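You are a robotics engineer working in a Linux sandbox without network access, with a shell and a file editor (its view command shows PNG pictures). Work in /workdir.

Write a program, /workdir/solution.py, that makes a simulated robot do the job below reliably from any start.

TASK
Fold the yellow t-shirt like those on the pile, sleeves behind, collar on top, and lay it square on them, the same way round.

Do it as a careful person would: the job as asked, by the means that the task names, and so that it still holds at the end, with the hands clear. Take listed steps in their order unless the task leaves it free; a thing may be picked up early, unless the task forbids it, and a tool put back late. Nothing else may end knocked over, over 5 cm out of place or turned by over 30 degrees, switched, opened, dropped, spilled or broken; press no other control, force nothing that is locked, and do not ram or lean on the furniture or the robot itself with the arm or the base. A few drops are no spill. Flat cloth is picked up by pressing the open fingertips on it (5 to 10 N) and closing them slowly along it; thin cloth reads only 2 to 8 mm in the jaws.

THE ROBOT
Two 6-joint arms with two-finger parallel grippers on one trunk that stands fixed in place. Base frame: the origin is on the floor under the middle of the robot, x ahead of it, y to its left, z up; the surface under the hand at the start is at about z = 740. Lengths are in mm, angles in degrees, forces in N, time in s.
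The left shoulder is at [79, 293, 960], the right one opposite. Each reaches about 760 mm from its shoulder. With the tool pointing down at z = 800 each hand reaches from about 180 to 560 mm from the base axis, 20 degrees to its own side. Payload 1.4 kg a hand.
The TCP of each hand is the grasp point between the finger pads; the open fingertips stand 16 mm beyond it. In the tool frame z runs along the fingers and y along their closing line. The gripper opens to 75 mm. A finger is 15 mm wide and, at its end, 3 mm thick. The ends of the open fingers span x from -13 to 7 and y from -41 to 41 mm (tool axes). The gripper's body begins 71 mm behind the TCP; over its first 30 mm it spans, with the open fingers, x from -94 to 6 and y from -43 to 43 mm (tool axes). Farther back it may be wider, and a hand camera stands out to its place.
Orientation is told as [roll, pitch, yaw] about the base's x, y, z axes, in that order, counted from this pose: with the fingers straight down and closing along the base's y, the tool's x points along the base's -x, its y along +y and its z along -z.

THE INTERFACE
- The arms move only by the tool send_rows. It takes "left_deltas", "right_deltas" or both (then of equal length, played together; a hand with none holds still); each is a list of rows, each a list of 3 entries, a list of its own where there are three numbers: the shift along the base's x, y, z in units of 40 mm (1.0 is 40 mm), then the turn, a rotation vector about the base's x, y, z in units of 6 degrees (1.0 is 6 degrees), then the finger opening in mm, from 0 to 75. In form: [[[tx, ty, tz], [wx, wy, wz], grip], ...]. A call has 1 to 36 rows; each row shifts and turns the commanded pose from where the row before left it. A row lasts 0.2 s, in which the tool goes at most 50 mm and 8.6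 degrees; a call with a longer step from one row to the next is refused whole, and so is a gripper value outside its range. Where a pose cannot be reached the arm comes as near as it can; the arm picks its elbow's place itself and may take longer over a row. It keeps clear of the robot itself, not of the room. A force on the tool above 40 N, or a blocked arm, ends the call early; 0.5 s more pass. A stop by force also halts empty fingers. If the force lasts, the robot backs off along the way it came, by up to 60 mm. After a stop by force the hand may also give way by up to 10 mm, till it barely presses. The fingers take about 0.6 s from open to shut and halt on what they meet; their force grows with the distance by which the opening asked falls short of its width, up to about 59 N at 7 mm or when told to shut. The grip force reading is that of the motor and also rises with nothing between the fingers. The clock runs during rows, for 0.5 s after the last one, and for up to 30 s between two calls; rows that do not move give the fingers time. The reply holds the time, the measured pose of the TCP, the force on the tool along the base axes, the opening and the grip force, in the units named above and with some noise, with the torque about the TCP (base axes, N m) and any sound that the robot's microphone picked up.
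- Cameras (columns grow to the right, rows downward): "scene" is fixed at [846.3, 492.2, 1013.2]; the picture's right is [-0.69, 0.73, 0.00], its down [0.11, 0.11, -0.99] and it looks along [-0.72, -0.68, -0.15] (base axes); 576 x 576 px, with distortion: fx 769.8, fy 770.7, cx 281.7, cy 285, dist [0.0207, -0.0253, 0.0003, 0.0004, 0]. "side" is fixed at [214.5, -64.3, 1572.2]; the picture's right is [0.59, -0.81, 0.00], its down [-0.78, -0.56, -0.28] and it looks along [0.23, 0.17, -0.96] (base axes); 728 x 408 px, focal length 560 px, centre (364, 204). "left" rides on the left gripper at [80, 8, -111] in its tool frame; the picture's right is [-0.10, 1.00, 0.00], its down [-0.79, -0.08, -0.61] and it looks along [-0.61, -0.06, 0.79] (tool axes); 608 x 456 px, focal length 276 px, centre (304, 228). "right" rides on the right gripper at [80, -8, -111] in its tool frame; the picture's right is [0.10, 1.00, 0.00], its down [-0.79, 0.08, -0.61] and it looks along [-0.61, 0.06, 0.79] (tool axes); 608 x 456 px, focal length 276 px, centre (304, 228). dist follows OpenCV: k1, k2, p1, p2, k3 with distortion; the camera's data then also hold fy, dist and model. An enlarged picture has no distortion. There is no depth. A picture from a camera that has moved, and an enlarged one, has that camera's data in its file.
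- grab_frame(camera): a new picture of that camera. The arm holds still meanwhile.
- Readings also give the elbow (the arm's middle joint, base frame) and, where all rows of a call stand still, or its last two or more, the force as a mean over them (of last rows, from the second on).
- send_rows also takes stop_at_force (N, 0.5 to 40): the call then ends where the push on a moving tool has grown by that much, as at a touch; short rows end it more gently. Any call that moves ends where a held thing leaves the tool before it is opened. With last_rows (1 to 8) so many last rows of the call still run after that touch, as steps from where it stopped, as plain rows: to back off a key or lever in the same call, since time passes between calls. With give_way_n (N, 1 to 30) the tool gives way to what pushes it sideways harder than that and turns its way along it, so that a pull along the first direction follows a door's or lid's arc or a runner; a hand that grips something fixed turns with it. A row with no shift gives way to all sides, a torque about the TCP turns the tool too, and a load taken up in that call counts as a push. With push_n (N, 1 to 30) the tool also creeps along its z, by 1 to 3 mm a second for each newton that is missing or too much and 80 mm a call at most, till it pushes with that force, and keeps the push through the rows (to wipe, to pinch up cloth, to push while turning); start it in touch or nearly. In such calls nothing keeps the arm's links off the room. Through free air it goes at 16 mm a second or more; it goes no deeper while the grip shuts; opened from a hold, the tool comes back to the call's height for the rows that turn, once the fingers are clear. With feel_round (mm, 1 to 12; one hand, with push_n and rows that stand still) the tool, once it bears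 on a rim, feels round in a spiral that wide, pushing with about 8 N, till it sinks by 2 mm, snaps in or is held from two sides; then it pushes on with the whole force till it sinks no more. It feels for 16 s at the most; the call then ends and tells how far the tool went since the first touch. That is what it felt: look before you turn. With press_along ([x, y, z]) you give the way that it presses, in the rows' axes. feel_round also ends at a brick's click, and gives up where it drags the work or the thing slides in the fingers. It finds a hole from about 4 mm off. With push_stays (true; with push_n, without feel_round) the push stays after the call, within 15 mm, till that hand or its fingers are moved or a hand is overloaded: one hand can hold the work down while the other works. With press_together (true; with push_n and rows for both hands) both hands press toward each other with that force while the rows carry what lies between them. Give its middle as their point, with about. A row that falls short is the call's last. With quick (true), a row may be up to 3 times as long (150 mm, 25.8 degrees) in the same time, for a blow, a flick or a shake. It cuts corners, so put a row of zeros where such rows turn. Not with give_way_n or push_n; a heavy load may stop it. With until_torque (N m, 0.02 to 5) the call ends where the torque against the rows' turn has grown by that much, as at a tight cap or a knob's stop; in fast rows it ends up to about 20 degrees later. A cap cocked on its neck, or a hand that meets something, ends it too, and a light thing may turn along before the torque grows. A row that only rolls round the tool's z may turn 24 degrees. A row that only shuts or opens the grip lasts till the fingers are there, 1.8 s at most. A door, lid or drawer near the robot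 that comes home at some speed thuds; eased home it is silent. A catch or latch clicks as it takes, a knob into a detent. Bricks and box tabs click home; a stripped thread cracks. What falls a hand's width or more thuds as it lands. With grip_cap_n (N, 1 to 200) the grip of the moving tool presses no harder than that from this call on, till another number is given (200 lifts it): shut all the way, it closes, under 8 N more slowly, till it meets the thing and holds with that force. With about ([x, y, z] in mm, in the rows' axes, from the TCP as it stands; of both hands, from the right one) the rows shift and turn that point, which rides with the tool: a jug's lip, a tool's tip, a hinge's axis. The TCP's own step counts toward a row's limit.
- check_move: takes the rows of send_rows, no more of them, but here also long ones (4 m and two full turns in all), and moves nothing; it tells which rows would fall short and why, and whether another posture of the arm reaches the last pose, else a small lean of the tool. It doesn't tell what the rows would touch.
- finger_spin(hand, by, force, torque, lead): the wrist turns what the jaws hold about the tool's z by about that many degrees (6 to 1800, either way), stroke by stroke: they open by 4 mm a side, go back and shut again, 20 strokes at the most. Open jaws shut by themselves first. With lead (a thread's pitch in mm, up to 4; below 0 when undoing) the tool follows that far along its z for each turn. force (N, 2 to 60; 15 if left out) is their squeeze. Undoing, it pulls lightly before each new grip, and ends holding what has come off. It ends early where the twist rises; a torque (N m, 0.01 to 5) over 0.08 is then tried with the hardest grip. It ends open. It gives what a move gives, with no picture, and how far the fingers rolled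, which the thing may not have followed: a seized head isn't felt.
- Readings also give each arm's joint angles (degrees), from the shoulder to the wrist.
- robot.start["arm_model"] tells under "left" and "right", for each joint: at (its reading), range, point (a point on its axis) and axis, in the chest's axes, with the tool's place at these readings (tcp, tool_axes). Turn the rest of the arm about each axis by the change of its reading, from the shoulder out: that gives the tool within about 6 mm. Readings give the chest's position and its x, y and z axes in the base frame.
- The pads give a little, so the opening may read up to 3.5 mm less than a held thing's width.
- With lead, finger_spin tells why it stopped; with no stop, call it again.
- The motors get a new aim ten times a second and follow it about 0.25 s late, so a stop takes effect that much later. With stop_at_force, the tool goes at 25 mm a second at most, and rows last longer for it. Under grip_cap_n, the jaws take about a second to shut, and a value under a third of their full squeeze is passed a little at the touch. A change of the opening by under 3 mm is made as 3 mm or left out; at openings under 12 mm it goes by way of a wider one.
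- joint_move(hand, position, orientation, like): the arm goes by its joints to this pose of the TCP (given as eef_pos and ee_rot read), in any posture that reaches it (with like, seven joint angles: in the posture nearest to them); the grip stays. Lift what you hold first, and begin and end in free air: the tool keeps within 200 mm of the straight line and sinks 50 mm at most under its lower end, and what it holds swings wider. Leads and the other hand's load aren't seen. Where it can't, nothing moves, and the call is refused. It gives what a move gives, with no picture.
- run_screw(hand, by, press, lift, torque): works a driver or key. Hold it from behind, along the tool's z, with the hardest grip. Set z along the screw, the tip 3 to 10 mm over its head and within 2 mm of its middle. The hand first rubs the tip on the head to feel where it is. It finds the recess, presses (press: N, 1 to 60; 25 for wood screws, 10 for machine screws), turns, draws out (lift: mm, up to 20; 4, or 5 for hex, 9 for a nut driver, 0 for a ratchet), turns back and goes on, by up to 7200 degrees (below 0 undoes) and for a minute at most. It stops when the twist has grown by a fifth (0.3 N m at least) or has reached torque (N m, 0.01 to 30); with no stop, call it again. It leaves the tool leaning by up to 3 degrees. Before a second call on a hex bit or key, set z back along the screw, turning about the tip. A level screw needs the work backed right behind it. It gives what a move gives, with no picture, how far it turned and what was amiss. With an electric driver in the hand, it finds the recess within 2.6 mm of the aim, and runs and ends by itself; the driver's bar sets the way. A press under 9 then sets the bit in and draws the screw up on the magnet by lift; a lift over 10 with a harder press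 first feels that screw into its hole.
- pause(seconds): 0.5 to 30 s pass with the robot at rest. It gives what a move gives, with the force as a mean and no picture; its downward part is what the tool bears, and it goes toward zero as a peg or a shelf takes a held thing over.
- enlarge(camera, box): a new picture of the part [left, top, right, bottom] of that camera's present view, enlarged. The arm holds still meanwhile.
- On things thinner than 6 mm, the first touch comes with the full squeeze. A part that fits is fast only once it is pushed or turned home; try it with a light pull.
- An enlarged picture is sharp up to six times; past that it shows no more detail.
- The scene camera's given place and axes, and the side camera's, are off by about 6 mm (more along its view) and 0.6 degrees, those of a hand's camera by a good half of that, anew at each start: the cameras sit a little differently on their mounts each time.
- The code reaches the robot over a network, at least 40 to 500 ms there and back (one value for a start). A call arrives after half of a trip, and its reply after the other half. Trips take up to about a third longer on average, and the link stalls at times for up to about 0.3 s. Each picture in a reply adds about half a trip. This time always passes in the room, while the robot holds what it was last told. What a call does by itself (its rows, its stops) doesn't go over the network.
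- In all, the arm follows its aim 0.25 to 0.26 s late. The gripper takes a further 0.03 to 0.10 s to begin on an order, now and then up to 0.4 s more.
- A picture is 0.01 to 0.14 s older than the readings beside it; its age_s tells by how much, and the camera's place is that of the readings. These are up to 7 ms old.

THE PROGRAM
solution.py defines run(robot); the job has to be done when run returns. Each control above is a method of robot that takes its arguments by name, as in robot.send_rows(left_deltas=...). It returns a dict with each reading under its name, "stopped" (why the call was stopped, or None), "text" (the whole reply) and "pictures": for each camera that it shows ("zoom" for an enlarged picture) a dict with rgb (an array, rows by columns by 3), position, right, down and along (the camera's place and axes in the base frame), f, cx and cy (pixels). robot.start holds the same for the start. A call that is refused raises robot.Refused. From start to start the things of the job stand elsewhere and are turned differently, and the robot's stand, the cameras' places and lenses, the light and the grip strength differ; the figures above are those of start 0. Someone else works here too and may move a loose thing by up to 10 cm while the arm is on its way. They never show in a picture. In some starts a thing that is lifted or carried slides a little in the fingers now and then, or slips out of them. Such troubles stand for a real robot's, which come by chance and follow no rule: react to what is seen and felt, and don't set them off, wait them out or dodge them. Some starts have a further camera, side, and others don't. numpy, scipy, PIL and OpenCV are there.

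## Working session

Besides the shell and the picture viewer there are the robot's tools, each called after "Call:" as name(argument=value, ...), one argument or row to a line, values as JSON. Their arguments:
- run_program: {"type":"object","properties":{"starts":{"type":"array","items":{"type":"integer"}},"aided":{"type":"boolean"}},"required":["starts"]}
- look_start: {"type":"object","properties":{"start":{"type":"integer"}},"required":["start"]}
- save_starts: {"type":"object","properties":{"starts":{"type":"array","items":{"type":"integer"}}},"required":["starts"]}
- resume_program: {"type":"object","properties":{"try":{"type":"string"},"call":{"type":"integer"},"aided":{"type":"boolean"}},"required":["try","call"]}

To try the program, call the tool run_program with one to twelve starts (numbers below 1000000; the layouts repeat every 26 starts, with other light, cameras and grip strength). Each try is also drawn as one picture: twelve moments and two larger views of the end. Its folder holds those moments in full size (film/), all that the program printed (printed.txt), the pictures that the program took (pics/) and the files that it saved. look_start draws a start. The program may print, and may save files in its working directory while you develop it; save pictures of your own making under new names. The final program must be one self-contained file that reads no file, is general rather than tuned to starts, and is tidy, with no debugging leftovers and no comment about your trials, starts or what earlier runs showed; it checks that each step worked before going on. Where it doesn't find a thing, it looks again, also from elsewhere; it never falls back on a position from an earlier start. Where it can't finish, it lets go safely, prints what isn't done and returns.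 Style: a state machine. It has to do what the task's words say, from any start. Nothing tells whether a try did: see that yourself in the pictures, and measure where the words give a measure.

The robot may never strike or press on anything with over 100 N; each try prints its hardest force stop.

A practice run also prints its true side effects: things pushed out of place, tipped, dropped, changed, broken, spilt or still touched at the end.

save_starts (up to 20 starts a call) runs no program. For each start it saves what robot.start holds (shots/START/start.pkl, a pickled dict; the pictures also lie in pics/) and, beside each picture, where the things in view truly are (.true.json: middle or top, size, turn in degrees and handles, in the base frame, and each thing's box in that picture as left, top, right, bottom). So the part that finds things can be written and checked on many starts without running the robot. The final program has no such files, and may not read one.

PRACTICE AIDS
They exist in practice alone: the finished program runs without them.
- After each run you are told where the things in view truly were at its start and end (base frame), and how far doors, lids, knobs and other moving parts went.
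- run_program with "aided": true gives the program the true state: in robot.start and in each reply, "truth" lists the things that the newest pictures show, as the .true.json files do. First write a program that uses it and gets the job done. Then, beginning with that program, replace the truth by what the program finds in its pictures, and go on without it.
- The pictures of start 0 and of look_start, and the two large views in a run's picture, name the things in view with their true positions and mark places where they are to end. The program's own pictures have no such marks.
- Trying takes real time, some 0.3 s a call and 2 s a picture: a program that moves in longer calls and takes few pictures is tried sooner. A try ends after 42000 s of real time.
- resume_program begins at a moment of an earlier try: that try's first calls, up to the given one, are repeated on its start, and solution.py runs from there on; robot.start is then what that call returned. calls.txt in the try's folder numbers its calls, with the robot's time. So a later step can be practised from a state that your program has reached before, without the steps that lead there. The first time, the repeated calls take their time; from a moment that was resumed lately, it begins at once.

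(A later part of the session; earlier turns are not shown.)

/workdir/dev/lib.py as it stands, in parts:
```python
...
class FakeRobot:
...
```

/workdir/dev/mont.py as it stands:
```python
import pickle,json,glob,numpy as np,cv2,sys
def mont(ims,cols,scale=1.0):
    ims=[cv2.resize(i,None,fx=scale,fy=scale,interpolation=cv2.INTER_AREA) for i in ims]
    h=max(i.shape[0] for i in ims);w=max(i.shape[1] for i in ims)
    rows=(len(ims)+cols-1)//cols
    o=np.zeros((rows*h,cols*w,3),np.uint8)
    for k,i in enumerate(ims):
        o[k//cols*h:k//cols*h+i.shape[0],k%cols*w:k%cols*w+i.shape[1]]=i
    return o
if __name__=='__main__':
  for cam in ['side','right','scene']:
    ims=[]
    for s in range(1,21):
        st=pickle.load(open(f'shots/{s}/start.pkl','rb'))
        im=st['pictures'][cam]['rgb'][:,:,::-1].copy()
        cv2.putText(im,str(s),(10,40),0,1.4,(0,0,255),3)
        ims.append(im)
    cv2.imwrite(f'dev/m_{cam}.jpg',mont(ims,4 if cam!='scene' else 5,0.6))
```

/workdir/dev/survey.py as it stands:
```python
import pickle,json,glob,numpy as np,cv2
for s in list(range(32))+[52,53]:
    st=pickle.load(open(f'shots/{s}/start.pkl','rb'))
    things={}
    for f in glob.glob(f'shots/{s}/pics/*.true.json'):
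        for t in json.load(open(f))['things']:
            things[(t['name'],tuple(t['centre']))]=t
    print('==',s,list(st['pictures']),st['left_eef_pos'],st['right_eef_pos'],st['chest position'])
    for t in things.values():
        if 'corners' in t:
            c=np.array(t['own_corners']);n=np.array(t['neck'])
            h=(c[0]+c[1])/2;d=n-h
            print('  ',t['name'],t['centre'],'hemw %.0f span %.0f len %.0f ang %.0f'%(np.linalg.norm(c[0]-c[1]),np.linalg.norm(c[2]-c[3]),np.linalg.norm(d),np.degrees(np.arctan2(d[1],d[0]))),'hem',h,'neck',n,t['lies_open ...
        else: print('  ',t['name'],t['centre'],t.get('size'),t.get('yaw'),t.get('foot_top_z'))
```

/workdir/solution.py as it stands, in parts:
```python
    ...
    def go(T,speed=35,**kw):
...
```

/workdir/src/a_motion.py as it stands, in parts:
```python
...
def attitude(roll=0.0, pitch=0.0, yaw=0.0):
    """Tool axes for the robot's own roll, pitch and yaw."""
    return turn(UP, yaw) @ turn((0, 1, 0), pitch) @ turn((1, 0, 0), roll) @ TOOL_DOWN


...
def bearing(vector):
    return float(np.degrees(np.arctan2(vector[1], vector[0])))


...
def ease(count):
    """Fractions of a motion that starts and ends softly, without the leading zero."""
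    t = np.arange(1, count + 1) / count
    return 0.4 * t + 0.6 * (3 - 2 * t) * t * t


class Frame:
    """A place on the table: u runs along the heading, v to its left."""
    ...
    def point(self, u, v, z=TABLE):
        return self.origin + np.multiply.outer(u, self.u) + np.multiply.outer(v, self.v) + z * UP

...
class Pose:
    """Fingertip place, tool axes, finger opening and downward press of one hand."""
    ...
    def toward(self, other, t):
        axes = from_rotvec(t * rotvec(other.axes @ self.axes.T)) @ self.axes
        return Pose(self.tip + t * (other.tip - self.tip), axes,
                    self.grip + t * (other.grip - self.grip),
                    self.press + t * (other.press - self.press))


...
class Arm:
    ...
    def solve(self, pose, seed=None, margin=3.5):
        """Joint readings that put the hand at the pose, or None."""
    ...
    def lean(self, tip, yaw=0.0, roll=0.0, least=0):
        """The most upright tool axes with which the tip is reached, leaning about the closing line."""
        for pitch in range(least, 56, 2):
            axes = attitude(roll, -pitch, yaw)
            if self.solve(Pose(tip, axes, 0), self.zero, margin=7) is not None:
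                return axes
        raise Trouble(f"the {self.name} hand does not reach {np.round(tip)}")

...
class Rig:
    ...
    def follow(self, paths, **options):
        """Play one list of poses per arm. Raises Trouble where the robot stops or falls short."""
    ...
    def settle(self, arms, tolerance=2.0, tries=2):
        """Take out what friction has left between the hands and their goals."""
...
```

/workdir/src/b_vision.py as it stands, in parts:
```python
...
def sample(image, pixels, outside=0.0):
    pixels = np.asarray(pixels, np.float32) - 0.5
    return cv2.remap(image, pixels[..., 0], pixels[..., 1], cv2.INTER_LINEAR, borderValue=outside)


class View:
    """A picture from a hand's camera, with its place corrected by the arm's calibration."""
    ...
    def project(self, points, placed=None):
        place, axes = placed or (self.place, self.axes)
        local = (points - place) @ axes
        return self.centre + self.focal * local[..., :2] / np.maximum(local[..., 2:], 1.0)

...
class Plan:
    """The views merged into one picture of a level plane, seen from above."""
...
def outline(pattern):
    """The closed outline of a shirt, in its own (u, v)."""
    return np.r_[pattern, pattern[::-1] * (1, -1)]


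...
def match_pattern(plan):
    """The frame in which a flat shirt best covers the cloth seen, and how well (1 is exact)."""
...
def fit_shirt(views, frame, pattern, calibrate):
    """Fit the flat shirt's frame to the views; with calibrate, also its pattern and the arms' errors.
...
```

```bash
cd /workdir; cat src/b_vision.py; cat dev/lib.py; cat dev/t_cal.py; cat dev/show.py
```

```text
# ---------------------------------------------------------------- seeing

CLOTH = TABLE + 3                               # height of the flat shirt's outline
# Half of a t-shirt's outline as (along from the hem, across from the middle): hem corner,
# armpit, lower and upper end of the sleeve, shoulder, collar. It is fitted to what is seen.
PATTERN = np.array([(0, 166.5), (262, 167), (246.5, 204.5), (341, 264), (405.5, 152), (441, 62)])
HAND_MASK = np.array([(304, 178), (326, 188), (345, 235), (404, 290), (412, 322), (492, 332), (500, 456),
                      (108, 456), (116, 332), (196, 322), (204, 290), (263, 235), (282, 188)])
ERROR_SPREAD = np.array([1.5, 1.5, 1.5, 3, 3, 3] + [0.4] * 3 + [3] * 3 + [6] * 3)


def yellowness(rgb):
    image = cv2.GaussianBlur(rgb, (0, 0), 0.8).astype(np.float32)
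    return (np.minimum(image[..., 0], 1.25 * image[..., 1]) - image[..., 2]) / (image.max(2) + 25)


def sample(image, pixels, outside=0.0):
    pixels = np.asarray(pixels, np.float32) - 0.5
    return cv2.remap(image, pixels[..., 0], pixels[..., 1], cv2.INTER_LINEAR, borderValue=outside)


class View:
    """A picture from a hand's camera, with its place corrected by the arm's calibration."""

    def __init__(self, rig, arm, picture):
        self.arm, self.q, self.rgb = arm, arm.q.copy(), picture["rgb"]
        self.focal, self.centre = picture["f"], np.array([picture["cx"], picture["cy"]])
        tcp, tool, _, _ = arm.chain(self.q)
        self.mount_place = tool.T @ (np.array(picture["position"]) - tcp)
        self.mount_axes = tool.T @ np.array([picture["right"], picture["down"], picture["along"]]).T
        self.yellow = yellowness(self.rgb)
        self.locate()
        self.clear = self.unhidden(rig.other(arm))

    def placed(self, errors):
        tcp, tool, _, _ = self.arm.true_chain(self.q, errors)
        return tcp + tool @ (self.mount_place + errors[9:12]), tool @ from_rotvec(errors[6:9]) @ self.mount_axes

    def locate(self):
        self.place, self.axes = self.placed(self.arm.errors)

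    def project(self, points, placed=None):
        place, axes = placed or (self.place, self.axes)
        local = (points - place) @ axes
        return self.centre + self.focal * local[..., :2] / np.maximum(local[..., 2:], 1.0)

    def rays(self, pixels):
        flat = (np.asarray(pixels, float) - self.centre) / self.focal
        return np.concatenate([flat, np.ones_like(flat[..., :1])], -1) @ self.axes.T

    def ground(self, pixels, z):
        rays = self.rays(pixels)
        return self.place + rays * (z - self.place[2]) / np.minimum(rays[..., 2:], -1e-3)

    def unhidden(self, other):
        """1 where neither the camera's own shut hand nor the other arm is in the way."""
        clear = np.ones(self.yellow.shape, np.uint8)
        cv2.fillPoly(clear, [HAND_MASK], 0)
        tcp, tool, joints, _ = other.true_chain(other.q)
        limbs = [(tcp + tool @ TIP, tcp + tool @ (-40, 0, -80), 22, 72), (tcp + tool @ (-40, 0, -80), joints[3], 72, 65),
                 (joints[5], tcp + tool @ (85, 0, -111), 25, 30), (joints[3], joints[2], 50, 55)]
        for start, end, first, last in limbs:
            for t in np.linspace(0, 1, 9):
                point = start + t * (end - start)
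                depth = (point - self.place) @ self.axes[:, 2]
                if depth > 70:
                    radius = (first + t * (last - first)) * self.focal * np.linalg.norm(point - self.place) / depth ** 2
                    cv2.circle(clear, tuple(self.project(point).astype(int).tolist()), int(radius), 0, -1)
        return clear.astype(np.float32)

    def edges(self, points, normals, reach):
        """Where the cloth ends near the points, along their outward normals.

        Gives the indices of the points with a clear edge, the edges' pixels and their normals."""
        pixels = self.project(points)
        along = self.project(points + np.cross(UP, normals)) - pixels
        along /= np.linalg.norm(along, axis=1)[:, None] + 1e-9
        across = np.c_[-along[:, 1], along[:, 0]]
        scale = ((self.project(points + normals) - pixels) * across).sum(1)
        across *= np.sign(scale)[:, None]
        width = np.clip(np.abs(scale) * reach, 2, 60)
        steps = np.arange(-int(width.max()) - 3, int(width.max()) + 3.1, 0.5)
        lines = pixels[:, None] + across[:, None] * steps[None, :, None]
        yellow, clear = sample(self.yellow, lines), sample(self.clear, lines)
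        drop = (yellow[:, :-12] - yellow[:, 12:]) * (np.minimum(clear[:, :-12], clear[:, 12:]) > 0.99)
        drop *= np.abs(steps[6:-6]) <= width[:, None]
        best = drop.argmax(1)
        found = np.flatnonzero((drop.max(1) > 0.22) & ((points - self.place) @ self.axes[:, 2] > 30))
        offsets = []
        for i in found:
            ramp = yellow[i, best[i]:best[i] + 13]
            middle = (ramp[0] + ramp[-1]) / 2
            k = np.argmax(ramp < middle)
            offsets.append(steps[best[i] + k - 1] + 0.5 * (ramp[k - 1] - middle) / (ramp[k - 1] - ramp[k]))
        return found, pixels[found] + across[found] * np.array(offsets)[:, None], across[found]


class Plan:
    """The views merged into one picture of a level plane, seen from above."""
    CELL, X0, Y0, SHAPE = 2.5, 80.0, -820.0, (340, 580)

    def __init__(self, views, z=CLOTH):
        rows, columns = np.indices(self.SHAPE)
        self.points = np.stack([self.X0 + rows * self.CELL, self.Y0 + columns * self.CELL, np.full(self.SHAPE, z)], -1)
        total, cloth = np.zeros(self.SHAPE), np.zeros(self.SHAPE)
        for view in views:
            pixels, offset = view.project(self.points), self.points - view.place
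            weight = sample(view.clear, pixels) * (offset @ view.axes[:, 2] > 30)
            weight = weight * (offset[..., 2] ** 2 / (offset ** 2).sum(-1)) ** 2
            total += weight
            cloth += weight * np.clip((sample(view.yellow, pixels) - 0.2) / 0.2, 0, 1)
        self.seen = total > 0.01
        self.cloth = cloth / np.maximum(total, 1e-6) * self.seen

    def cells(self, points):
        return (points[..., 1::-1] - (self.Y0, self.X0)) / self.CELL


def outline(pattern):
    """The closed outline of a shirt, in its own (u, v)."""
    return np.r_[pattern, pattern[::-1] * (1, -1)]


def outline_samples(pattern):
    """Points along the shirt's straight edges and their outward normals, in (u, v)."""
    def edges(corners):
        return list(zip(corners, np.roll(corners, -1, 0)))
    points, normals = [], []
    for (a, b), (nominal_a, nominal_b) in zip(edges(outline(pattern)), edges(outline(PATTERN))):
        length = np.linalg.norm(nominal_b - nominal_a)
        if min(nominal_a[0], nominal_b[0]) < PATTERN[-1, 0]:
            t = np.arange(7, length - 6, 7) / length
            points.append(a + t[:, None] * (b - a))
            normals.append(np.tile((b - a)[::-1] * (-1, 1) / np.linalg.norm(b - a), (len(t), 1)))
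    return np.concatenate(points), np.concatenate(normals)


def match_pattern(plan):
    """The frame in which a flat shirt best covers the cloth seen, and how well (1 is exact)."""
    signed = cv2.resize(((2 * plan.cloth - 1) * plan.seen).astype(np.float32), None, fx=0.5, fy=0.5,
                        interpolation=cv2.INTER_AREA)
    cell, half, best = 2 * plan.CELL, 80, (-np.inf, None)
    for angle in range(-180, 180, 4):
        corners = Frame(0, 0, angle).point(*(outline(PATTERN) - (220, 0)).T)
        body = np.zeros((2 * half + 1, 2 * half + 1), np.uint8)
        cv2.fillPoly(body, [np.round(corners[:, 1::-1] / cell + half).astype(np.int32)], 1)
        kernel = 2.0 * body - cv2.dilate(body, np.ones((13, 13), np.uint8))
        score = cv2.filter2D(signed, -1, kernel.astype(np.float32), borderType=cv2.BORDER_CONSTANT)
        row, column = np.unravel_index(score.argmax(), score.shape)
        if score[row, column] / np.abs(kernel).sum() > best[0]:
            middle = np.array([plan.X0 + row * cell, plan.Y0 + column * cell]) - 220 * heading(angle)[:2]
            best = score[row, column] / np.abs(kernel).sum(), Frame(*middle, angle)
    return best[1], best[0]


def fit_shirt(views, frame, pattern, calibrate):
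    """Fit the flat shirt's frame to the views; with calibrate, also its pattern and the arms' errors.

    Gives the frame, the pattern and the share of the outline that was found where it should be."""
    arms = list(dict.fromkeys(view.arm for view in views)) if calibrate else []
    state = np.r_[frame.origin[:2], frame.angle, np.zeros(11 * calibrate), *[arm.errors for arm in arms]]
    spread = np.r_[np.full(11 * calibrate, 1.5), np.tile(ERROR_SPREAD, len(arms))]

    def unpack(state):
        shape = PATTERN + np.r_[0, state[3:14]].reshape(-1, 2) if calibrate else pattern
        errors = {arm: state[14 + 15 * k:29 + 15 * k] for k, arm in enumerate(arms)}
        return Frame(*state[:3]), shape, errors

    def misses(state, matches):
        frame, shape, errors = unpack(state)
        points = frame.point(*outline_samples(shape)[0].T, CLOTH)
        parts = [((view.project(points[found], view.placed(errors[view.arm]) if calibrate else None) - pixels)
                  * across).sum(1) for view, (found, pixels, across) in zip(views, matches)]
        return np.concatenate(parts)

    for reach in (50, 35, 20, 10, 6) if calibrate else (25, 12, 6):
        frame, shape, _ = unpack(state)
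        points, normals = outline_samples(shape)
        matches = [view.edges(frame.point(*points.T, CLOTH), frame.point(*normals.T, 0) - frame.origin, reach)
                   for view in views]
        if sum(len(found) for found, _, _ in matches) < 40:
            return frame, shape, 0.0
        for _ in range(2):
            miss = misses(state, matches)
            jacobian = np.array([(misses(state + 0.01 * unit, matches) - miss) / 0.01 for unit in np.eye(len(state))]).T
            weight = 0.25 / (1 + (miss / (0.25 * reach)) ** 2)
            prior = np.r_[np.full(3, 1e-6), spread ** -2.0]
            state = state - np.linalg.solve(jacobian.T @ (jacobian * weight[:, None]) + np.diag(prior),
                                            jacobian.T @ (weight * miss) + prior * np.r_[0, 0, 0, state[3:]])
        for arm, errors in unpack(state)[2].items():
            arm.errors = errors
        for view in views:
            view.locate()
    frame, shape, _ = unpack(state)
    agreeing = np.concatenate([found for found, _, _ in matches])[np.abs(misses(state, matches)) < 3]
    return frame, shape, len(set(agreeing.tolist())) / len(points)
import glob,pickle,sys,os
src=''.join(open(f).read() for f in sorted(glob.glob('/workdir/src/[a-y]_*.py')))
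exec(compile(src,'src','exec'))
class FakeRobot:
    def __init__(s,st): s.start=st
def truth_frame(t):
    c=np.array(t['own_corners']);h=(c[0]+c[1])/2
    return Frame(h[0],h[1],bearing(np.array(t['neck'])-h))
np.set_printoptions(linewidth=200,formatter={'float':lambda v:'%6.1f'%v})
from lib import *
import time
for d in sorted(glob.glob('/workdir/runs/007_*')):
    L=pickle.load(open(d+'/log.pkl','rb'));t=truth_frame(L['start']['truth'][0])
    rig=Rig(FakeRobot(L['start']));V=[]
    for e in L['log']:
        rig.take(e['r']);V.append(View(rig,getattr(rig,e['cam']),e['pic']))
    t0=time.time();use=V[:4]+V[-8:-6]+V[-2:]
    plan=Plan(use);f,s=match_pattern(plan);t1=time.time()
    f2,shape,sh=fit_shirt(use,f,PATTERN,True)
    print(d[-8:],len(V),'score %.2f %.2f'%(s,sh),f.origin-t.origin,f.angle-t.angle,'->',f2.origin-t.origin,'%.2f'%(f2.angle-t.angle),'time %.1f %.1f'%(t1-t0,time.time()-t1))
    print('   ',(shape-PATTERN).ravel());print('   ',rig.left.errors);print('   ',rig.right.errors)
    o=[]
    for v in V:
        v.locate();f3,_,_=fit_shirt([v],f2,shape,False);o.append(np.linalg.norm(f3.point(200,0)-f2.point(200,0)))
    print('   single views',np.array(o))
cv2.imwrite('v.jpg',np.r_[plan.cloth*200+plan.seen*50,Plan(use).cloth*200+plan.seen*50])
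import sys,glob,cv2,os
sys.path.insert(0,'/workdir/dev')
from mont import mont
out,cols,scale=sys.argv[1],int(sys.argv[2]),float(sys.argv[3])
ims=[]
for f in sys.argv[4:]:
    im=cv2.imread(f)
    cv2.putText(im,os.path.basename(f)[:-4],(6,24),0,0.8,(0,0,255),2)
    ims.append(im)
cv2.imwrite(out,mont(ims,cols,scale),[cv2.IMWRITE_JPEG_QUALITY,88])
```

View /workdir/start0/pics/000_side.png

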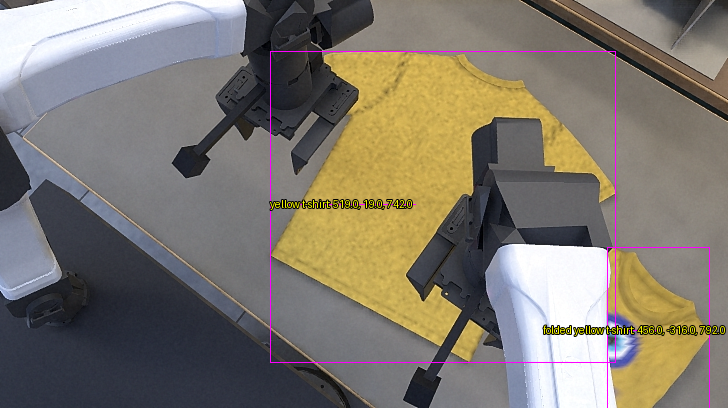

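View /workdir/start0/pics/000_scene.png

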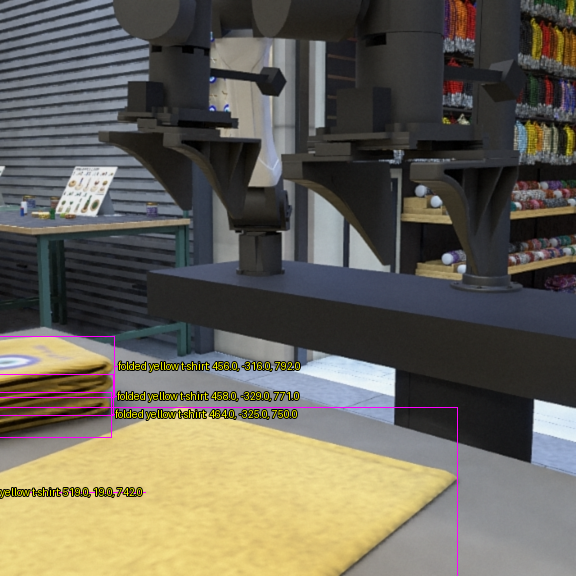

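```bash
cd /workdir; cat solution.py; ls runs/004_start0 runs/004_start0/film; python3 dev/survey.py 2>/dev/null | head -60
```

```text
import numpy as np, time, os, sys, json, pickle
sys.path.insert(0,'/workdir/dev')
from kin import *
def run(robot):
    st=robot.start;S={'r':st}; log=[];moves=[]
    K={h:Kin(st,h) for h in('left','right')}
    cmd={h:[np.array(st[h+'_eef_pos']),E(*st[h+'_ee_rot'])] for h in K}
    out=open('out.txt','w')
    def go(T,speed=35,**kw):
        n=1;D={};old={h:list(cmd[h]) for h in K}
        for h,(p,e,g) in T.items():
            R=E(*e);q,err=K[h].ik(np.array(p,float),R,margin=3)
            if err>1: print('infeasible',h,p,e,file=out);return False
        for h,(p,e,g) in T.items():
            R=E(*e)
            d=np.array(p)-cmd[h][0]; w=Rot.from_matrix(R@cmd[h][1].T).as_rotvec(degrees=True)
            n=max(n,int(np.ceil(max(np.linalg.norm(d)/speed,np.linalg.norm(w)/7)))); D[h]=(d,w,g)
            cmd[h]=[np.array(p,float),R]
        r=robot.send_rows(**{h+'_deltas':[[(d/n/40).tolist(),(w/n/6).tolist(),g]]*n for h,(d,w,g) in D.items()},**kw)
        moves.append(dict(old=old,cmd={h:list(cmd[h]) for h in K},r={k:v for k,v in r.items() if k!='pictures'},kw=kw,n=n))
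        S['r']=r
        for h in T: print(h,T[h],kw,'->',r[h+'_eef_pos'],r[h+'_ee_rot'],r[h+'_ft_force'],r['stopped'],r['clock'],[k for k in r if 'reach' in k],file=out)
        return True
    def pic(c):
        r=robot.grab_frame(camera=c)
        log.append(dict(cam=c,pic=r['pictures'][c],r={k:v for k,v in S['r'].items() if k not in('pictures',)}))
    t=st['truth'][0];y0=float(np.clip(t['centre'][1],-40,60))
    poses=[([290,150,1015],[0,0,0],3),([360,130,1000],[0,0,-20],3),([430,170,960],[0,0,-40],3),([400,210,980],[0,0,-80],3),([330,200,900],[0,0,-60],3),
           ([270,150,880],[0,0,0],3),([250,170,830],[0,0,0],3),([330,150,900],[0,0,30],3),([480,200,900],[0,-5,0],3),([560,230,900],[0,-20,0],3),([590,160,900],[0,-32,0],3),([500,170,930],[0,-10,-30],3),([480,200,930],[15,-10,-70],3),([300,300,1010],[0,0,-20],3)]
    for p,e,g in poses:
        if go({'left':([p[0],p[1]+y0,p[2]],e,g),'right':([p[0],-p[1]+y0,p[2]],[-e[0],e[1],-e[2]],g)}):
            pic('left');pic('right')
    go({'left':([300,300,900],[0,0,0],30),'right':([300,-250,950],[0,0,0],30)})
    for d in ([5,0,0],[5,0,0],[-5,0,0],[-5,0,0],[-5,0,0],[0,5,0],[0,5,0],[0,-5,0],[0,-5,0],[0,-5,0],[0,0,5],[0,0,5],[0,0,5],[0,0,5],[0,0,-5],[0,0,-5],[0,0,-5],[0,0,-5]):
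        go({h:((cmd[h][0]+d).tolist(),[0,0,0],30) for h in K})
    for x,y,p in ((260,400,0),(450,440,0),(600,440,-20)):
        go({'left':([x,y,800],[0,p,0],30)})
        go({'left':([x,y,762],[0,p,0],30)})
        for z in (754,746,738,730): go({'left':([x,y,z],[0,p,0],30)})
        go({'left':([x,y,800],[0,p,0],30)})
    pickle.dump(dict(log=log,start=robot.start,moves=moves),open('log.pkl','wb'))
runs/004_start0:
calls.txt
film
film.png
pics
printed.txt
solution.py

runs/004_start0/film:
00_0s.png
01_6s.png
02_6s.png
03_24s.png
04_24s.png
05_27s.png
06_27s.png
07_31s.png
08_31s.png
09_35s.png
10_35s.png
11_36s.png
== 0 ['scene', 'right', 'left', 'side'] [355.3, 172.5, 951.8] [314.1, -104.7, 977.7] [-0.1, -0.1, 960.2]
   yellow t-shirt [519.0, 19.0, 742.0] hemw 333 span 505 len 435 ang 8 hem [289.5 -14.  742. ] neck [720.  47. 742.] 1.0 748.0
   folded yellow t-shirt [456.0, -316.0, 792.0] [189.0, 229.0, 21.0] -99.0 [782.0, 802.0]
   folded yellow t-shirt [458.0, -329.0, 771.0] [189.0, 229.0, 21.0] -98.0 [758.0, 783.0]
   folded yellow t-shirt [464.0, -325.0, 750.0] [189.0, 229.0, 21.0] -100.0 [738.0, 762.0]
== 1 ['scene', 'right', 'left', 'side'] [351.6, 288.1, 976.1] [268.4, -27.3, 974.2] [-0.1, 0.1, 960.1]
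   yellow t-shirt [446.0, 55.0, 742.0] hemw 333 span 505 len 434 ang 4 hem [215.  40. 742.] neck [648.  69. 742.] 1.0 748.0
   folded yellow t-shirt [297.0, -369.0, 792.0] [189.0, 229.0, 21.0] -99.0 [782.0, 802.0]
   folded yellow t-shirt [299.0, -382.0, 771.0] [189.0, 229.0, 21.0] -98.0 [758.0, 783.0]
   folded yellow t-shirt [305.0, -378.0, 750.0] [189.0, 229.0, 21.0] -101.0 [738.0, 762.0]
== 2 ['scene', 'right', 'left', 'side'] [305.4, 249.9, 1026.5] [260.3, -73.5, 997.1] [-0.1, 0.0, 960.0]
   yellow t-shirt [498.0, 139.0, 742.0] hemw 333 span 505 len 435 ang 15 hem [273.5  80.5 742. ] neck [694. 190. 742.] 1.0 748.0
== 3 ['scene', 'right', 'left', 'side'] [308.1, 122.2, 951.9] [337.1, -203.5, 951.3] [0.0, -0.1, 960.0]
   yellow t-shirt [415.0, -22.0, 742.0] hemw 333 span 505 len 434 ang -5 hem [184.  -2. 742.] neck [617. -38. 742.] 1.0 748.0
   folded yellow t-shirt [382.0, -492.0, 792.0] [189.0, 229.0, 21.0] -72.0 [782.0, 802.0]
   folded yellow t-shirt [388.0, -497.0, 771.0] [189.0, 229.0, 21.0] -71.0 [758.0, 783.0]
   folded yellow t-shirt [391.0, -488.0, 750.0] [189.0, 229.0, 21.0] -73.0 [738.0, 762.0]
== 4 ['scene', 'right', 'left', 'side'] [354.8, 171.2, 951.7] [315.3, -102.3, 951.7] [-0.1, 0.0, 959.9]
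   yellow t-shirt [430.0, 33.0, 742.0] hemw 333 span 505 len 435 ang 1 hem [198.5  28.5 742. ] neck [633.  37. 742.] 1.0 748.0
   folded yellow t-shirt [444.0, -409.0, 792.0] [189.0, 229.0, 21.0] -104.0 [782.0, 802.0]
   folded yellow t-shirt [445.0, -422.0, 771.0] [189.0, 229.0, 21.0] -103.0 [758.0, 783.0]
   folded yellow t-shirt [451.0, -415.0, 750.0] [189.0, 229.0, 21.0] -106.0 [738.0, 762.0]
== 5 ['scene', 'right', 'left', 'side'] [285.7, 174.3, 994.6] [312.5, -114.0, 951.3] [-0.0, -0.1, 960.1]
   yellow t-shirt [464.0, 90.0, 742.0] hemw 333 span 505 len 434 ang -3 hem [233. 104. 742.] neck [666.  78. 742.] 1.0 748.0
   folded yellow t-shirt [368.0, -347.0, 792.0] [189.0, 229.0, 21.0] -96.0 [782.0, 802.0]
   folded yellow t-shirt [370.0, -358.0, 771.0] [189.0, 229.0, 21.0] -95.0 [758.0, 783.0]
   folded yellow t-shirt [376.0, -354.0, 750.0] [189.0, 229.0, 21.0] -98.0 [738.0, 762.0]
== 6 ['scene', 'right', 'left', 'side'] [306.6, 249.8, 949.8] [269.3, -44.6, 951.1] [0.1, 0.2, 959.7]
   yellow t-shirt [476.0, 107.0, 742.0] hemw 333 span 505 len 434 ang 16 hem [253.   43.5 742. ] neck [671. 162. 742.] 1.0 750.0
   folded yellow t-shirt [318.0, -292.0, 792.0] [189.0, 229.0, 21.0] -79.0 [782.0, 802.0]
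   folded yellow t-shirt [325.0, -293.0, 771.0] [189.0, 229.0, 21.0] -78.0 [758.0, 783.0]
   folded yellow t-shirt [329.0, -286.0, 750.0] [189.0, 229.0, 21.0] -81.0 [738.0, 762.0]
== 7 ['scene', 'right', 'left', 'side'] [256.7, 89.7, 1008.5] [291.3, -162.2, 981.8] [-0.1, 0.1, 959.9]
   yellow t-shirt [489.0, -36.0, 742.0] hemw 333 span 505 len 435 ang -6 hem [258.5 -11.5 742. ] neck [691. -57. 742.] 1.0 748.0
   folded yellow t-shirt [344.0, -413.0, 792.0] [189.0, 229.0, 21.0] -75.0 [782.0, 802.0]
   folded yellow t-shirt [351.0, -417.0, 771.0] [189.0, 229.0, 21.0] -74.0 [758.0, 783.0]
   folded yellow t-shirt [355.0, -407.0, 750.0] [189.0, 229.0, 21.0] -77.0 [738.0, 762.0]
== 8 ['scene', 'right', 'left', 'side'] [336.4, 208.7, 972.5] [320.8, -81.3, 951.9] [0.1, 0.1, 960.0]
   yellow t-shirt [476.0, 73.0, 742.0] hemw 333 span 505 len 434 ang 19 hem [257.5  -4.  742. ] neck [667. 141. 742.] 1.0 748.0
   folded yellow t-shirt [367.0, -401.0, 792.0] [189.0, 229.0, 21.0] -103.0 [782.0, 802.0]
   folded yellow t-shirt [368.0, -414.0, 771.0] [189.0, 229.0, 21.0] -102.0 [758.0, 783.0]
   folded yellow t-shirt [374.0, -408.0, 750.0] [189.0, 229.0, 21.0] -105.0 [738.0, 762.0]
== 9 ['scene', 'right', 'left', 'side'] [367.4, 262.5, 951.5] [319.0, -94.9, 951.8] [-0.1, 0.0, 960.1]
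   yellow t-shirt [453.0, 81.0, 742.0] hemw 334 span 505 len 434 ang 19 hem [234.    5.5 742. ] neck [644. 148. 742.] 1.0 748.0
   folded yellow t-shirt [415.0, -348.0, 792.0] [189.0, 229.0, 21.0] -107.0 [782.0, 802.0]
   folded yellow t-shirt [415.0, -359.0, 771.0] [189.0, 229.0, 21.0] -106.0 [758.0, 783.0]
   folded yellow t-shirt [422.0, -353.0, 750.0] [189.0, 229.0, 21.0] -108.0 [738.0, 762.0]
== 10 ['scene', 'right', 'left', 'side'] [358.7, 167.5, 951.6] [315.7, -103.2, 951.9] [0.1, 0.1, 960.1]
   yellow t-shirt [490.0, 60.0, 742.0] hemw 333 span 505 len 434 ang 18 hem [270.5 -13.  742. ] neck [682. 124. 742.] 1.0 748.0
   folded yellow t-shirt [399.0, -400.0, 792.0] [189.0, 229.0, 21.0] -95.0 [782.0, 802.0]
   folded yellow t-shirt [402.0, -410.0, 771.0] [189.0, 229.0, 21.0] -94.0 [758.0, 783.0]
   folded yellow t-shirt [407.0, -407.0, 750.0] [189.0, 229.0, 21.0] -97.0 [738.0, 762.0]
== 11 ['scene', 'right', 'left', 'side'] [333.4, 212.3, 950.9] [268.1, -52.0, 1000.9] [0.2, 0.1, 960.0]
   yellow t-shirt [465.0, 112.0, 742.0] hemw 333 span 505 len 434 ang -19 hem [245. 186. 742.] neck [657.  48. 742.] 1.0 748.0
   folded yellow t-shirt [384.0, -370.0, 792.0] [189.0, 229.0, 21.0] -81.0 [782.0, 802.0]
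   folded yellow t-shirt [390.0, -371.0, 771.0] [189.0, 229.0, 21.0] -79.0 [758.0, 783.0]
   folded yellow t-shirt [395.0, -364.0, 750.0] [189.0, 229.0, 21.0] -82.0 [738.0, 762.0]
== 12 ['scene', 'right', 'left', 'side'] [263.0, 80.8, 992.4] [301.2, -140.2, 998.5] [0.1, -0.1, 960.0]
   yellow t-shirt [498.0, -28.0, 742.0] hemw 333 span 504 len 434 ang -19 hem [278.  46. 742.] neck [690. -92. 742.] 1.0 748.0
   folded yellow t-shirt [357.0, -496.0, 792.0] [189.0, 229.0, 21.0] -101.0 [782.0, 802.0]
```

```bash
cd /workdir/dev; cat > t_reach.py <<'E'
from lib import *
st=pickle.load(open('/workdir/shots/1/start.pkl','rb'))
rig=Rig(FakeRobot(st));L,R=rig.arms
print(L.limits, L.zero)
def ok(arm,tip,r,p,y,m=5):
    return arm.solve(Pose(tip,attitude(r,p,y),0),arm.zero,margin=m) is not None
print('right hand at left hem corner: max y for yaw/pitch')
for x in (230,260):
  for yaw in (-30,-15,0,15,30,45):
    print(x,yaw,[max([y for y in range(0,400,5) if ok(R,(x,y,742),0,p,yaw)] or [-1]) for p in (10,0,-10,-20,-30)])
print('left hand sleeve: least pitch')
for x in (520,550,580):
  for y in (240,100,0,-60):
    o=[]
    for roll in (-20,0,20):
      for yaw in (0,-20):
        o.append(min([p for p in range(0,70,2) if ok(L,(x,y,748),roll,-p,yaw)] or [-1]))
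    print(x,y,o)
print(attitude(20,0,0)[:,2])
E
python3 t_reach.py; cat mont.py; grep -n "slab\|meet" -r /workdir/runs/006_start0/*.txt | head -5
```

```text
[[-148.0  173.0]
 [ -88.0  118.0]
 [   2.0  175.0]
 [ -88.0   88.0]
 [   2.0  178.0]
 [-118.0  118.0]] [   2.5   13.7   90.2   75.9   90.8    2.2]
right hand at left hem corner: max y for yaw/pitch
230 -30 [215, 210, 200, 190, 175]
230 -15 [190, 200, 200, 205, 200]
230 0 [165, 185, 205, 215, 225]
230 15 [145, 175, 205, 230, 250]
230 30 [130, 170, 205, 240, 270]
230 45 [120, 165, 205, 250, 290]
260 -30 [200, 195, 190, 180, 170]
260 -15 [170, 185, 190, 195, 195]
260 0 [150, 170, 195, 210, 220]
260 15 [130, 165, 195, 220, 245]
260 30 [115, 155, 195, 230, 265]
260 45 [105, 150, 195, 240, 280]
left hand sleeve: least pitch
520 240 [0, 0, 0, 0, 0, 0]
520 100 [0, 4, 2, 4, 14, 6]
520 0 [4, 12, 14, 14, 32, 20]
520 -60 [10, 18, 24, 22, 48, 32]
550 240 [0, 8, 2, 2, 6, 0]
550 100 [4, 10, 10, 10, 20, 12]
550 0 [10, 18, 22, 20, 38, 26]
550 -60 [18, 24, 32, 28, 56, 38]
580 240 [8, 14, 8, 8, 12, 6]
580 100 [10, 18, 16, 16, 26, 18]
580 0 [18, 24, 28, 26, 46, 32]
580 -60 [26, 30, 38, 34, 62, 42]
[   0.0    0.3   -0.9]
import pickle,json,glob,numpy as np,cv2,sys
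def mont(ims,cols,scale=1.0):
    ims=[cv2.resize(i,None,fx=scale,fy=scale,interpolation=cv2.INTER_AREA) for i in ims]
    h=max(i.shape[0] for i in ims);w=max(i.shape[1] for i in ims)
    rows=(len(ims)+cols-1)//cols
    o=np.zeros((rows*h,cols*w,3),np.uint8)
    for k,i in enumerate(ims):
        o[k//cols*h:k//cols*h+i.shape[0],k%cols*w:k%cols*w+i.shape[1]]=i
    return o
if __name__=='__main__':
  for cam in ['side','right','scene']:
    ims=[]
    for s in range(1,21):
        st=pickle.load(open(f'shots/{s}/start.pkl','rb'))
        im=st['pictures'][cam]['rgb'][:,:,::-1].copy()
        cv2.putText(im,str(s),(10,40),0,1.4,(0,0,255),3)
        ims.append(im)
    cv2.imwrite(f'dev/m_{cam}.jpg',mont(ims,4 if cam!='scene' else 5,0.6))
/workdir/runs/006_start0/out.txt:1:150 756 [0, 0, 0] row2 the arm would meet the robot's x=172
/workdir/runs/006_start0/out.txt:2:150 756 [0, 10, 0] row2 the arm would meet the robot's x=164
/workdir/runs/006_start0/out.txt:3:150 756 [0, 20, 0] row2 the arm would meet the robot's x=156
/workdir/runs/006_start0/out.txt:4:150 756 [0, -15, 0] row2 the arm would meet the robot's x=294
/workdir/runs/006_start0/out.txt:5:150 756 [0, 0, -45] row2 the arm would meet the robot's x=212
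```

```bash
cd /workdir; cat > src/c_skills.py <<'E'


# ---------------------------------------------------------------- skills

def shoot(rig, arm):
    return View(rig, arm, rig.robot.grab_frame(camera=arm.name)["pictures"][arm.name])


def mirrored(rig, tip, yaw=0.0, pitch=0.0, middle=0.0):
    """A pose for the left hand and its mirror image for the right, fingers shut."""
    return {arm: Pose((tip[0], middle + arm.side * tip[1], tip[2]), attitude(0, pitch, arm.side * yaw), 0)
            for arm in rig.arms}


def look(rig, *stations):
    views = []
    for station in stations:
        rig.go(station, speed=42, spin=7.5)
        views += [shoot(rig, arm) for arm in station]
    return views


def touch(rig, poses, force):
    """Set the fingertips down on the poses from above and press with the force."""
    rig.go({arm: pose.but(22 * UP) for arm, pose in poses.items()})
    rig.settle(poses)
    rig.go({arm: pose.but(press=force) for arm, pose in poses.items()}, speed=8)
    for _ in range(4):
        rise = {arm: arm.pose().tip[2] - arm.goal.tip[2] for arm in poses}
        off = [arm for arm in poses if abs(rise[arm]) > 1.5]
        if not off:
            return
        rig.follow({arm: [arm.goal.but(rise[arm] * UP)] for arm in off})


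def pinch(rig, poses, drift, force):
    """Pinch up cloth under the open fingertips; drift is how far each hand moves as it shuts."""
    touch(rig, poses, force)
    steps = np.arange(1, 9) / 8
    rig.follow({arm: [arm.goal.but(t * drift[arm], grip=(1 - t) * pose.grip) for t in steps]
                for arm, pose in poses.items()})
E
cat > dev/dbg.py <<'E'


# ---- development harness
import os, pickle, time
START = int(os.path.basename(os.getcwd()).split('start')[1].split('_')[0]) if 'start' in os.path.basename(os.getcwd()) else 0
OUT = open('out.txt', 'w', buffering=1)
np.set_printoptions(linewidth=200, formatter={'float': lambda v: '%.1f' % v})
def say(*a): print(*a, file=OUT)
def truth_frame(t):
    c = np.array(t['own_corners']); h = (c[0] + c[1]) / 2
    return Frame(h[0], h[1], bearing(np.array(t['neck']) - h))
class Spy:
    def __init__(s, robot): s.r = robot; s.start = robot.start; s.n = 0; s.truth = robot.start.get('truth'); s.clock = 0; s.log = []
    def __getattr__(s, name):
        f = getattr(s.r, name)
        if name == 'Refused': return f
        def call(**k):
            r = f(**k); s.n += 1
            if r.get('truth'): s.truth = r['truth']
            if name in ('send_rows', 'joint_move', 'pause'):
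                s.clock = r['clock']
                say('  #%d %s t=%.1f' % (s.n, name[:5], r['clock']), *['%s %s %s g%.1f F%s' % (h[0], np.array(r[h + '_eef_pos']), np.array(r[h + '_ee_rot']), r[h + '_finger_gap'], np.array(r[h + '_ft_force'])) for h in ('left', 'right') if h + '_deltas' in k or k.get('hand') == h], r['stopped'] or '', [r[x] for x in r if 'reach' in x] or '')
            s.log.append((name, k, r))
            return r
        return call
def mosaic(views, name, z=CLOTH, marks=(), box=(120, 760, -700, 340), cell=1.25):
    r, c = np.indices((int((box[1] - box[0]) / cell), int((box[3] - box[2]) / cell)))
    P = np.stack([box[1] - r * cell, box[3] - c * cell, np.full(r.shape, z)], -1)
    im = np.zeros(r.shape + (3,)); tot = np.zeros(r.shape)
    for v in views:
        px, o = v.project(P), P - v.place
        w = (sample(v.clear, px) > .99) * (o @ v.axes[:, 2] > 30) * (o[..., 2] ** 2 / (o ** 2).sum(-1)) ** 12
        im += w[..., None] * sample(v.rgb, px); tot += w
    im = np.ascontiguousarray((im / np.maximum(tot, 1e-30)[..., None]).astype(np.uint8)[..., ::-1])
    for m in marks:
        p = np.array(m)[:, :2]; cv2.polylines(im, [np.c_[(box[3] - p[:, 1]) / cell, (box[1] - p[:, 0]) / cell].astype(np.int32)], True, (255, 0, 0), 1)
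    cv2.imwrite(name, im)
    return im
def snap(rig, cam, name):
    try: p = rig.robot.grab_frame(camera=cam)['pictures'][cam]['rgb']
    except Exception as e: say('no', cam); return
    cv2.imwrite(name + '.jpg', p[..., ::-1])
def shirt_truth(rig):
    return [t for t in rig.robot.truth if 'own_corners' in t][0]
def tell(rig, label):
    t = shirt_truth(rig); say('TRUTH', label, np.array(t['own_corners']).round().tolist(), t['neck'], t['top_z'], t.get('lies_open'))
E
cat > dev/build.sh <<'E'
#!/bin/bash
# usage: build.sh exp_file  -> /workdir/solution.py
cd /workdir; cat src/[a-y]_*.py dev/dbg.py "$@" > solution.py; python3 -m py_compile solution.py
E
chmod +x dev/build.sh
cat > dev/e1.py <<'E'

def survey(rig):
    V = look(rig, mirrored(rig, (330, 165, 995)), mirrored(rig, (400, 210, 960), -75), mirrored(rig, (500, 170, 915), -30, -10),
             mirrored(rig, (330, 150, 885), 30), mirrored(rig, (270, 150, 865)))
    f, s = match_pattern(Plan(V))
    f, shape, sh = fit_shirt(V, f, PATTERN, True)
    t = truth_frame(shirt_truth(rig))
    say('survey', s, sh, f.origin - t.origin, f.angle - t.angle, rig.left.errors, rig.right.errors)
    for a in rig.arms: a.goal = a.pose().but(grip=0)
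    return f, shape, V

def slide(rig, f, g, u, v, force):
    ps = {a: Pose(f.point(u, a.side * v, CLOTH), attitude(0, 5 if f.point(u, a.side * v)[0] < 290 else -4, 0), 0) for a in rig.arms}
    touch(rig, ps, force)
    n = int(max(np.linalg.norm(f.point(u, s * v) - g.point(u, s * v)) for s in (1, -1)) / 12) + 2
    paths = {a: [] for a in rig.arms}
    for t in ease(n):
        h = Frame(*(f.origin + t * (g.origin - f.origin))[:2], f.angle + t * (g.angle - f.angle))
        for a in rig.arms:
            p = h.point(u, a.side * v, a.goal.tip[2])
            paths[a].append(a.goal.but(tip=p, axes=attitude(0, float(np.interp(p[0], (270, 330), (5, -4))), h.angle - f.angle)))
    rig.follow(paths)
    rig.go({a: a.goal.but(40 * UP, press=0) for a in rig.arms}, speed=20)

def side_fold(rig, f, s, P, tag):
    sl, hm = (rig.left, rig.right) if s > 0 else (rig.right, rig.left)
    g, F = P['g'], P['F']
    inner = {hm: (18, 166.5 - P['in'] - g), sl: (322, 250 - P['in'] - g)}
    poses = {}
    for a, (u, v) in inner.items():
        tip = f.point(u, s * (v + g / 2), CLOTH)
        poses[a] = Pose(tip, attitude(0, 4, f.angle) if a is hm else a.lean(tip, f.angle), g)
    rig.go({a: p.but(70 * UP) for a, p in poses.items()})
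    snap(rig, sl.name, tag + '0s'); snap(rig, hm.name, tag + '0h')
    pinch(rig, poses, {a: -s * f.v * g / 2 for a in poses}, P['N'])
    snap(rig, sl.name, tag + '1s'); snap(rig, hm.name, tag + '1h')
    paths = {a: [] for a in poses}
    n = 18
    for a, (u, v) in inner.items():
        d = v - F; z0 = a.goal.tip[2]
        end = f.point(u, s * (F - d + P['slack']), z0 + 10)
        endax = attitude(0, 4, f.angle - s * P['hy']) if a is hm else a.lean(end, f.angle - s * 15)
        for t in ease(n):
            w = np.pi * t
            tip = f.point(u, s * (F + d * np.cos(w) + P['slack'] * t - P['lead'] * d * np.sin(w)), z0 + (P['h'] * d + 8) * np.sin(w) + 10 * t)
            paths[a].append(a.goal.toward(Pose(tip, endax, 0), t).but(tip=tip, press=0, grip=0))
    rig.follow({a: p[:n // 2] for a, p in paths.items()})
    snap(rig, 'scene', tag + '2'); snap(rig, hm.name, tag + '2h')
    rig.follow({a: p[n // 2:] for a, p in paths.items()})
    snap(rig, sl.name, tag + '3s'); snap(rig, hm.name, tag + '3h')
    rig.follow({a: [a.goal.but(k * UP, grip=30) for k in (0.5, 1, 1.5)] + [a.goal.but(k * UP, grip=30) for k in (10, 30, 55)] for a in poses})

def overview(rig, name, marks=()):
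    V = look(rig, mirrored(rig, (330, 165, 960)), mirrored(rig, (440, 170, 940), -25, -5))
    mosaic(V, name + '.jpg', marks=marks, box=(140, 740, -320, 320)); tell(rig, name)
    return V

def run(robot):
    rig = Rig(Spy(robot))
    k = START // 26 % 12
    P = dict(g=40, F=90, N=6, slack=8, lead=0.0, h=0.7, hy=20, su=40, sv=110); P['in'] = 4
    P.update([{}, dict(g=30), dict(g=55), dict(N=3), dict(h=0.45), dict(h=0.95), {'in': -8, 'g': 45}, dict(lead=0.3), dict(su=140), dict(su=140), {}, {}][k])
    say(P)
    try:
        f, shape, V = survey(rig)
        g = Frame(232, 0, 0)
        slide(rig, f, g, P['su'], P['sv'], 4)
        V = overview(rig, 'a_slid', [g.point(*outline(PATTERN).T)])
        f, _, sh = fit_shirt(V, g, shape, False); t = truth_frame(shirt_truth(rig))
        say('after slide', sh, f.origin, f.angle, 'truth', t.origin, t.angle)
        box = f.point(np.array([0, 0, 450, 450]), np.array([-94, 94, 94, -94]))
        side_fold(rig, f, 1, P, 'b')
        overview(rig, 'c_left', [box])
        side_fold(rig, f, -1, P, 'd')
        overview(rig, 'e_right', [box])
    except Trouble as e:
        say('TROUBLE', e); print('TROUBLE', e)
    a = rig.right
    r = rig.robot.joint_move(hand='right', position=[330, -250, 930], orientation=[0, 0, 0]); say(r['text'][:600])
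    r = rig.robot.joint_move(hand='right', position=[330, -250, 960], orientation=[0, 0, 0])
    rig.robot.send_rows(right_deltas=[[[0, 0, 0], [0, 0, 0], 10]])
    rig.robot.send_rows(right_deltas=[[[0, 0, -.75], [0, 0, 0], 10]])
E
dev/build.sh dev/e1.py; python3 -c "
for k,l in enumerate([1,1,1,1,1,1,1,1,11,8,11,8]): print(26*k+l+312,end=', ')"
```

```text
313, 339, 365, 391, 417, 443, 469, 495, 531, 554, 583, 606, 
```

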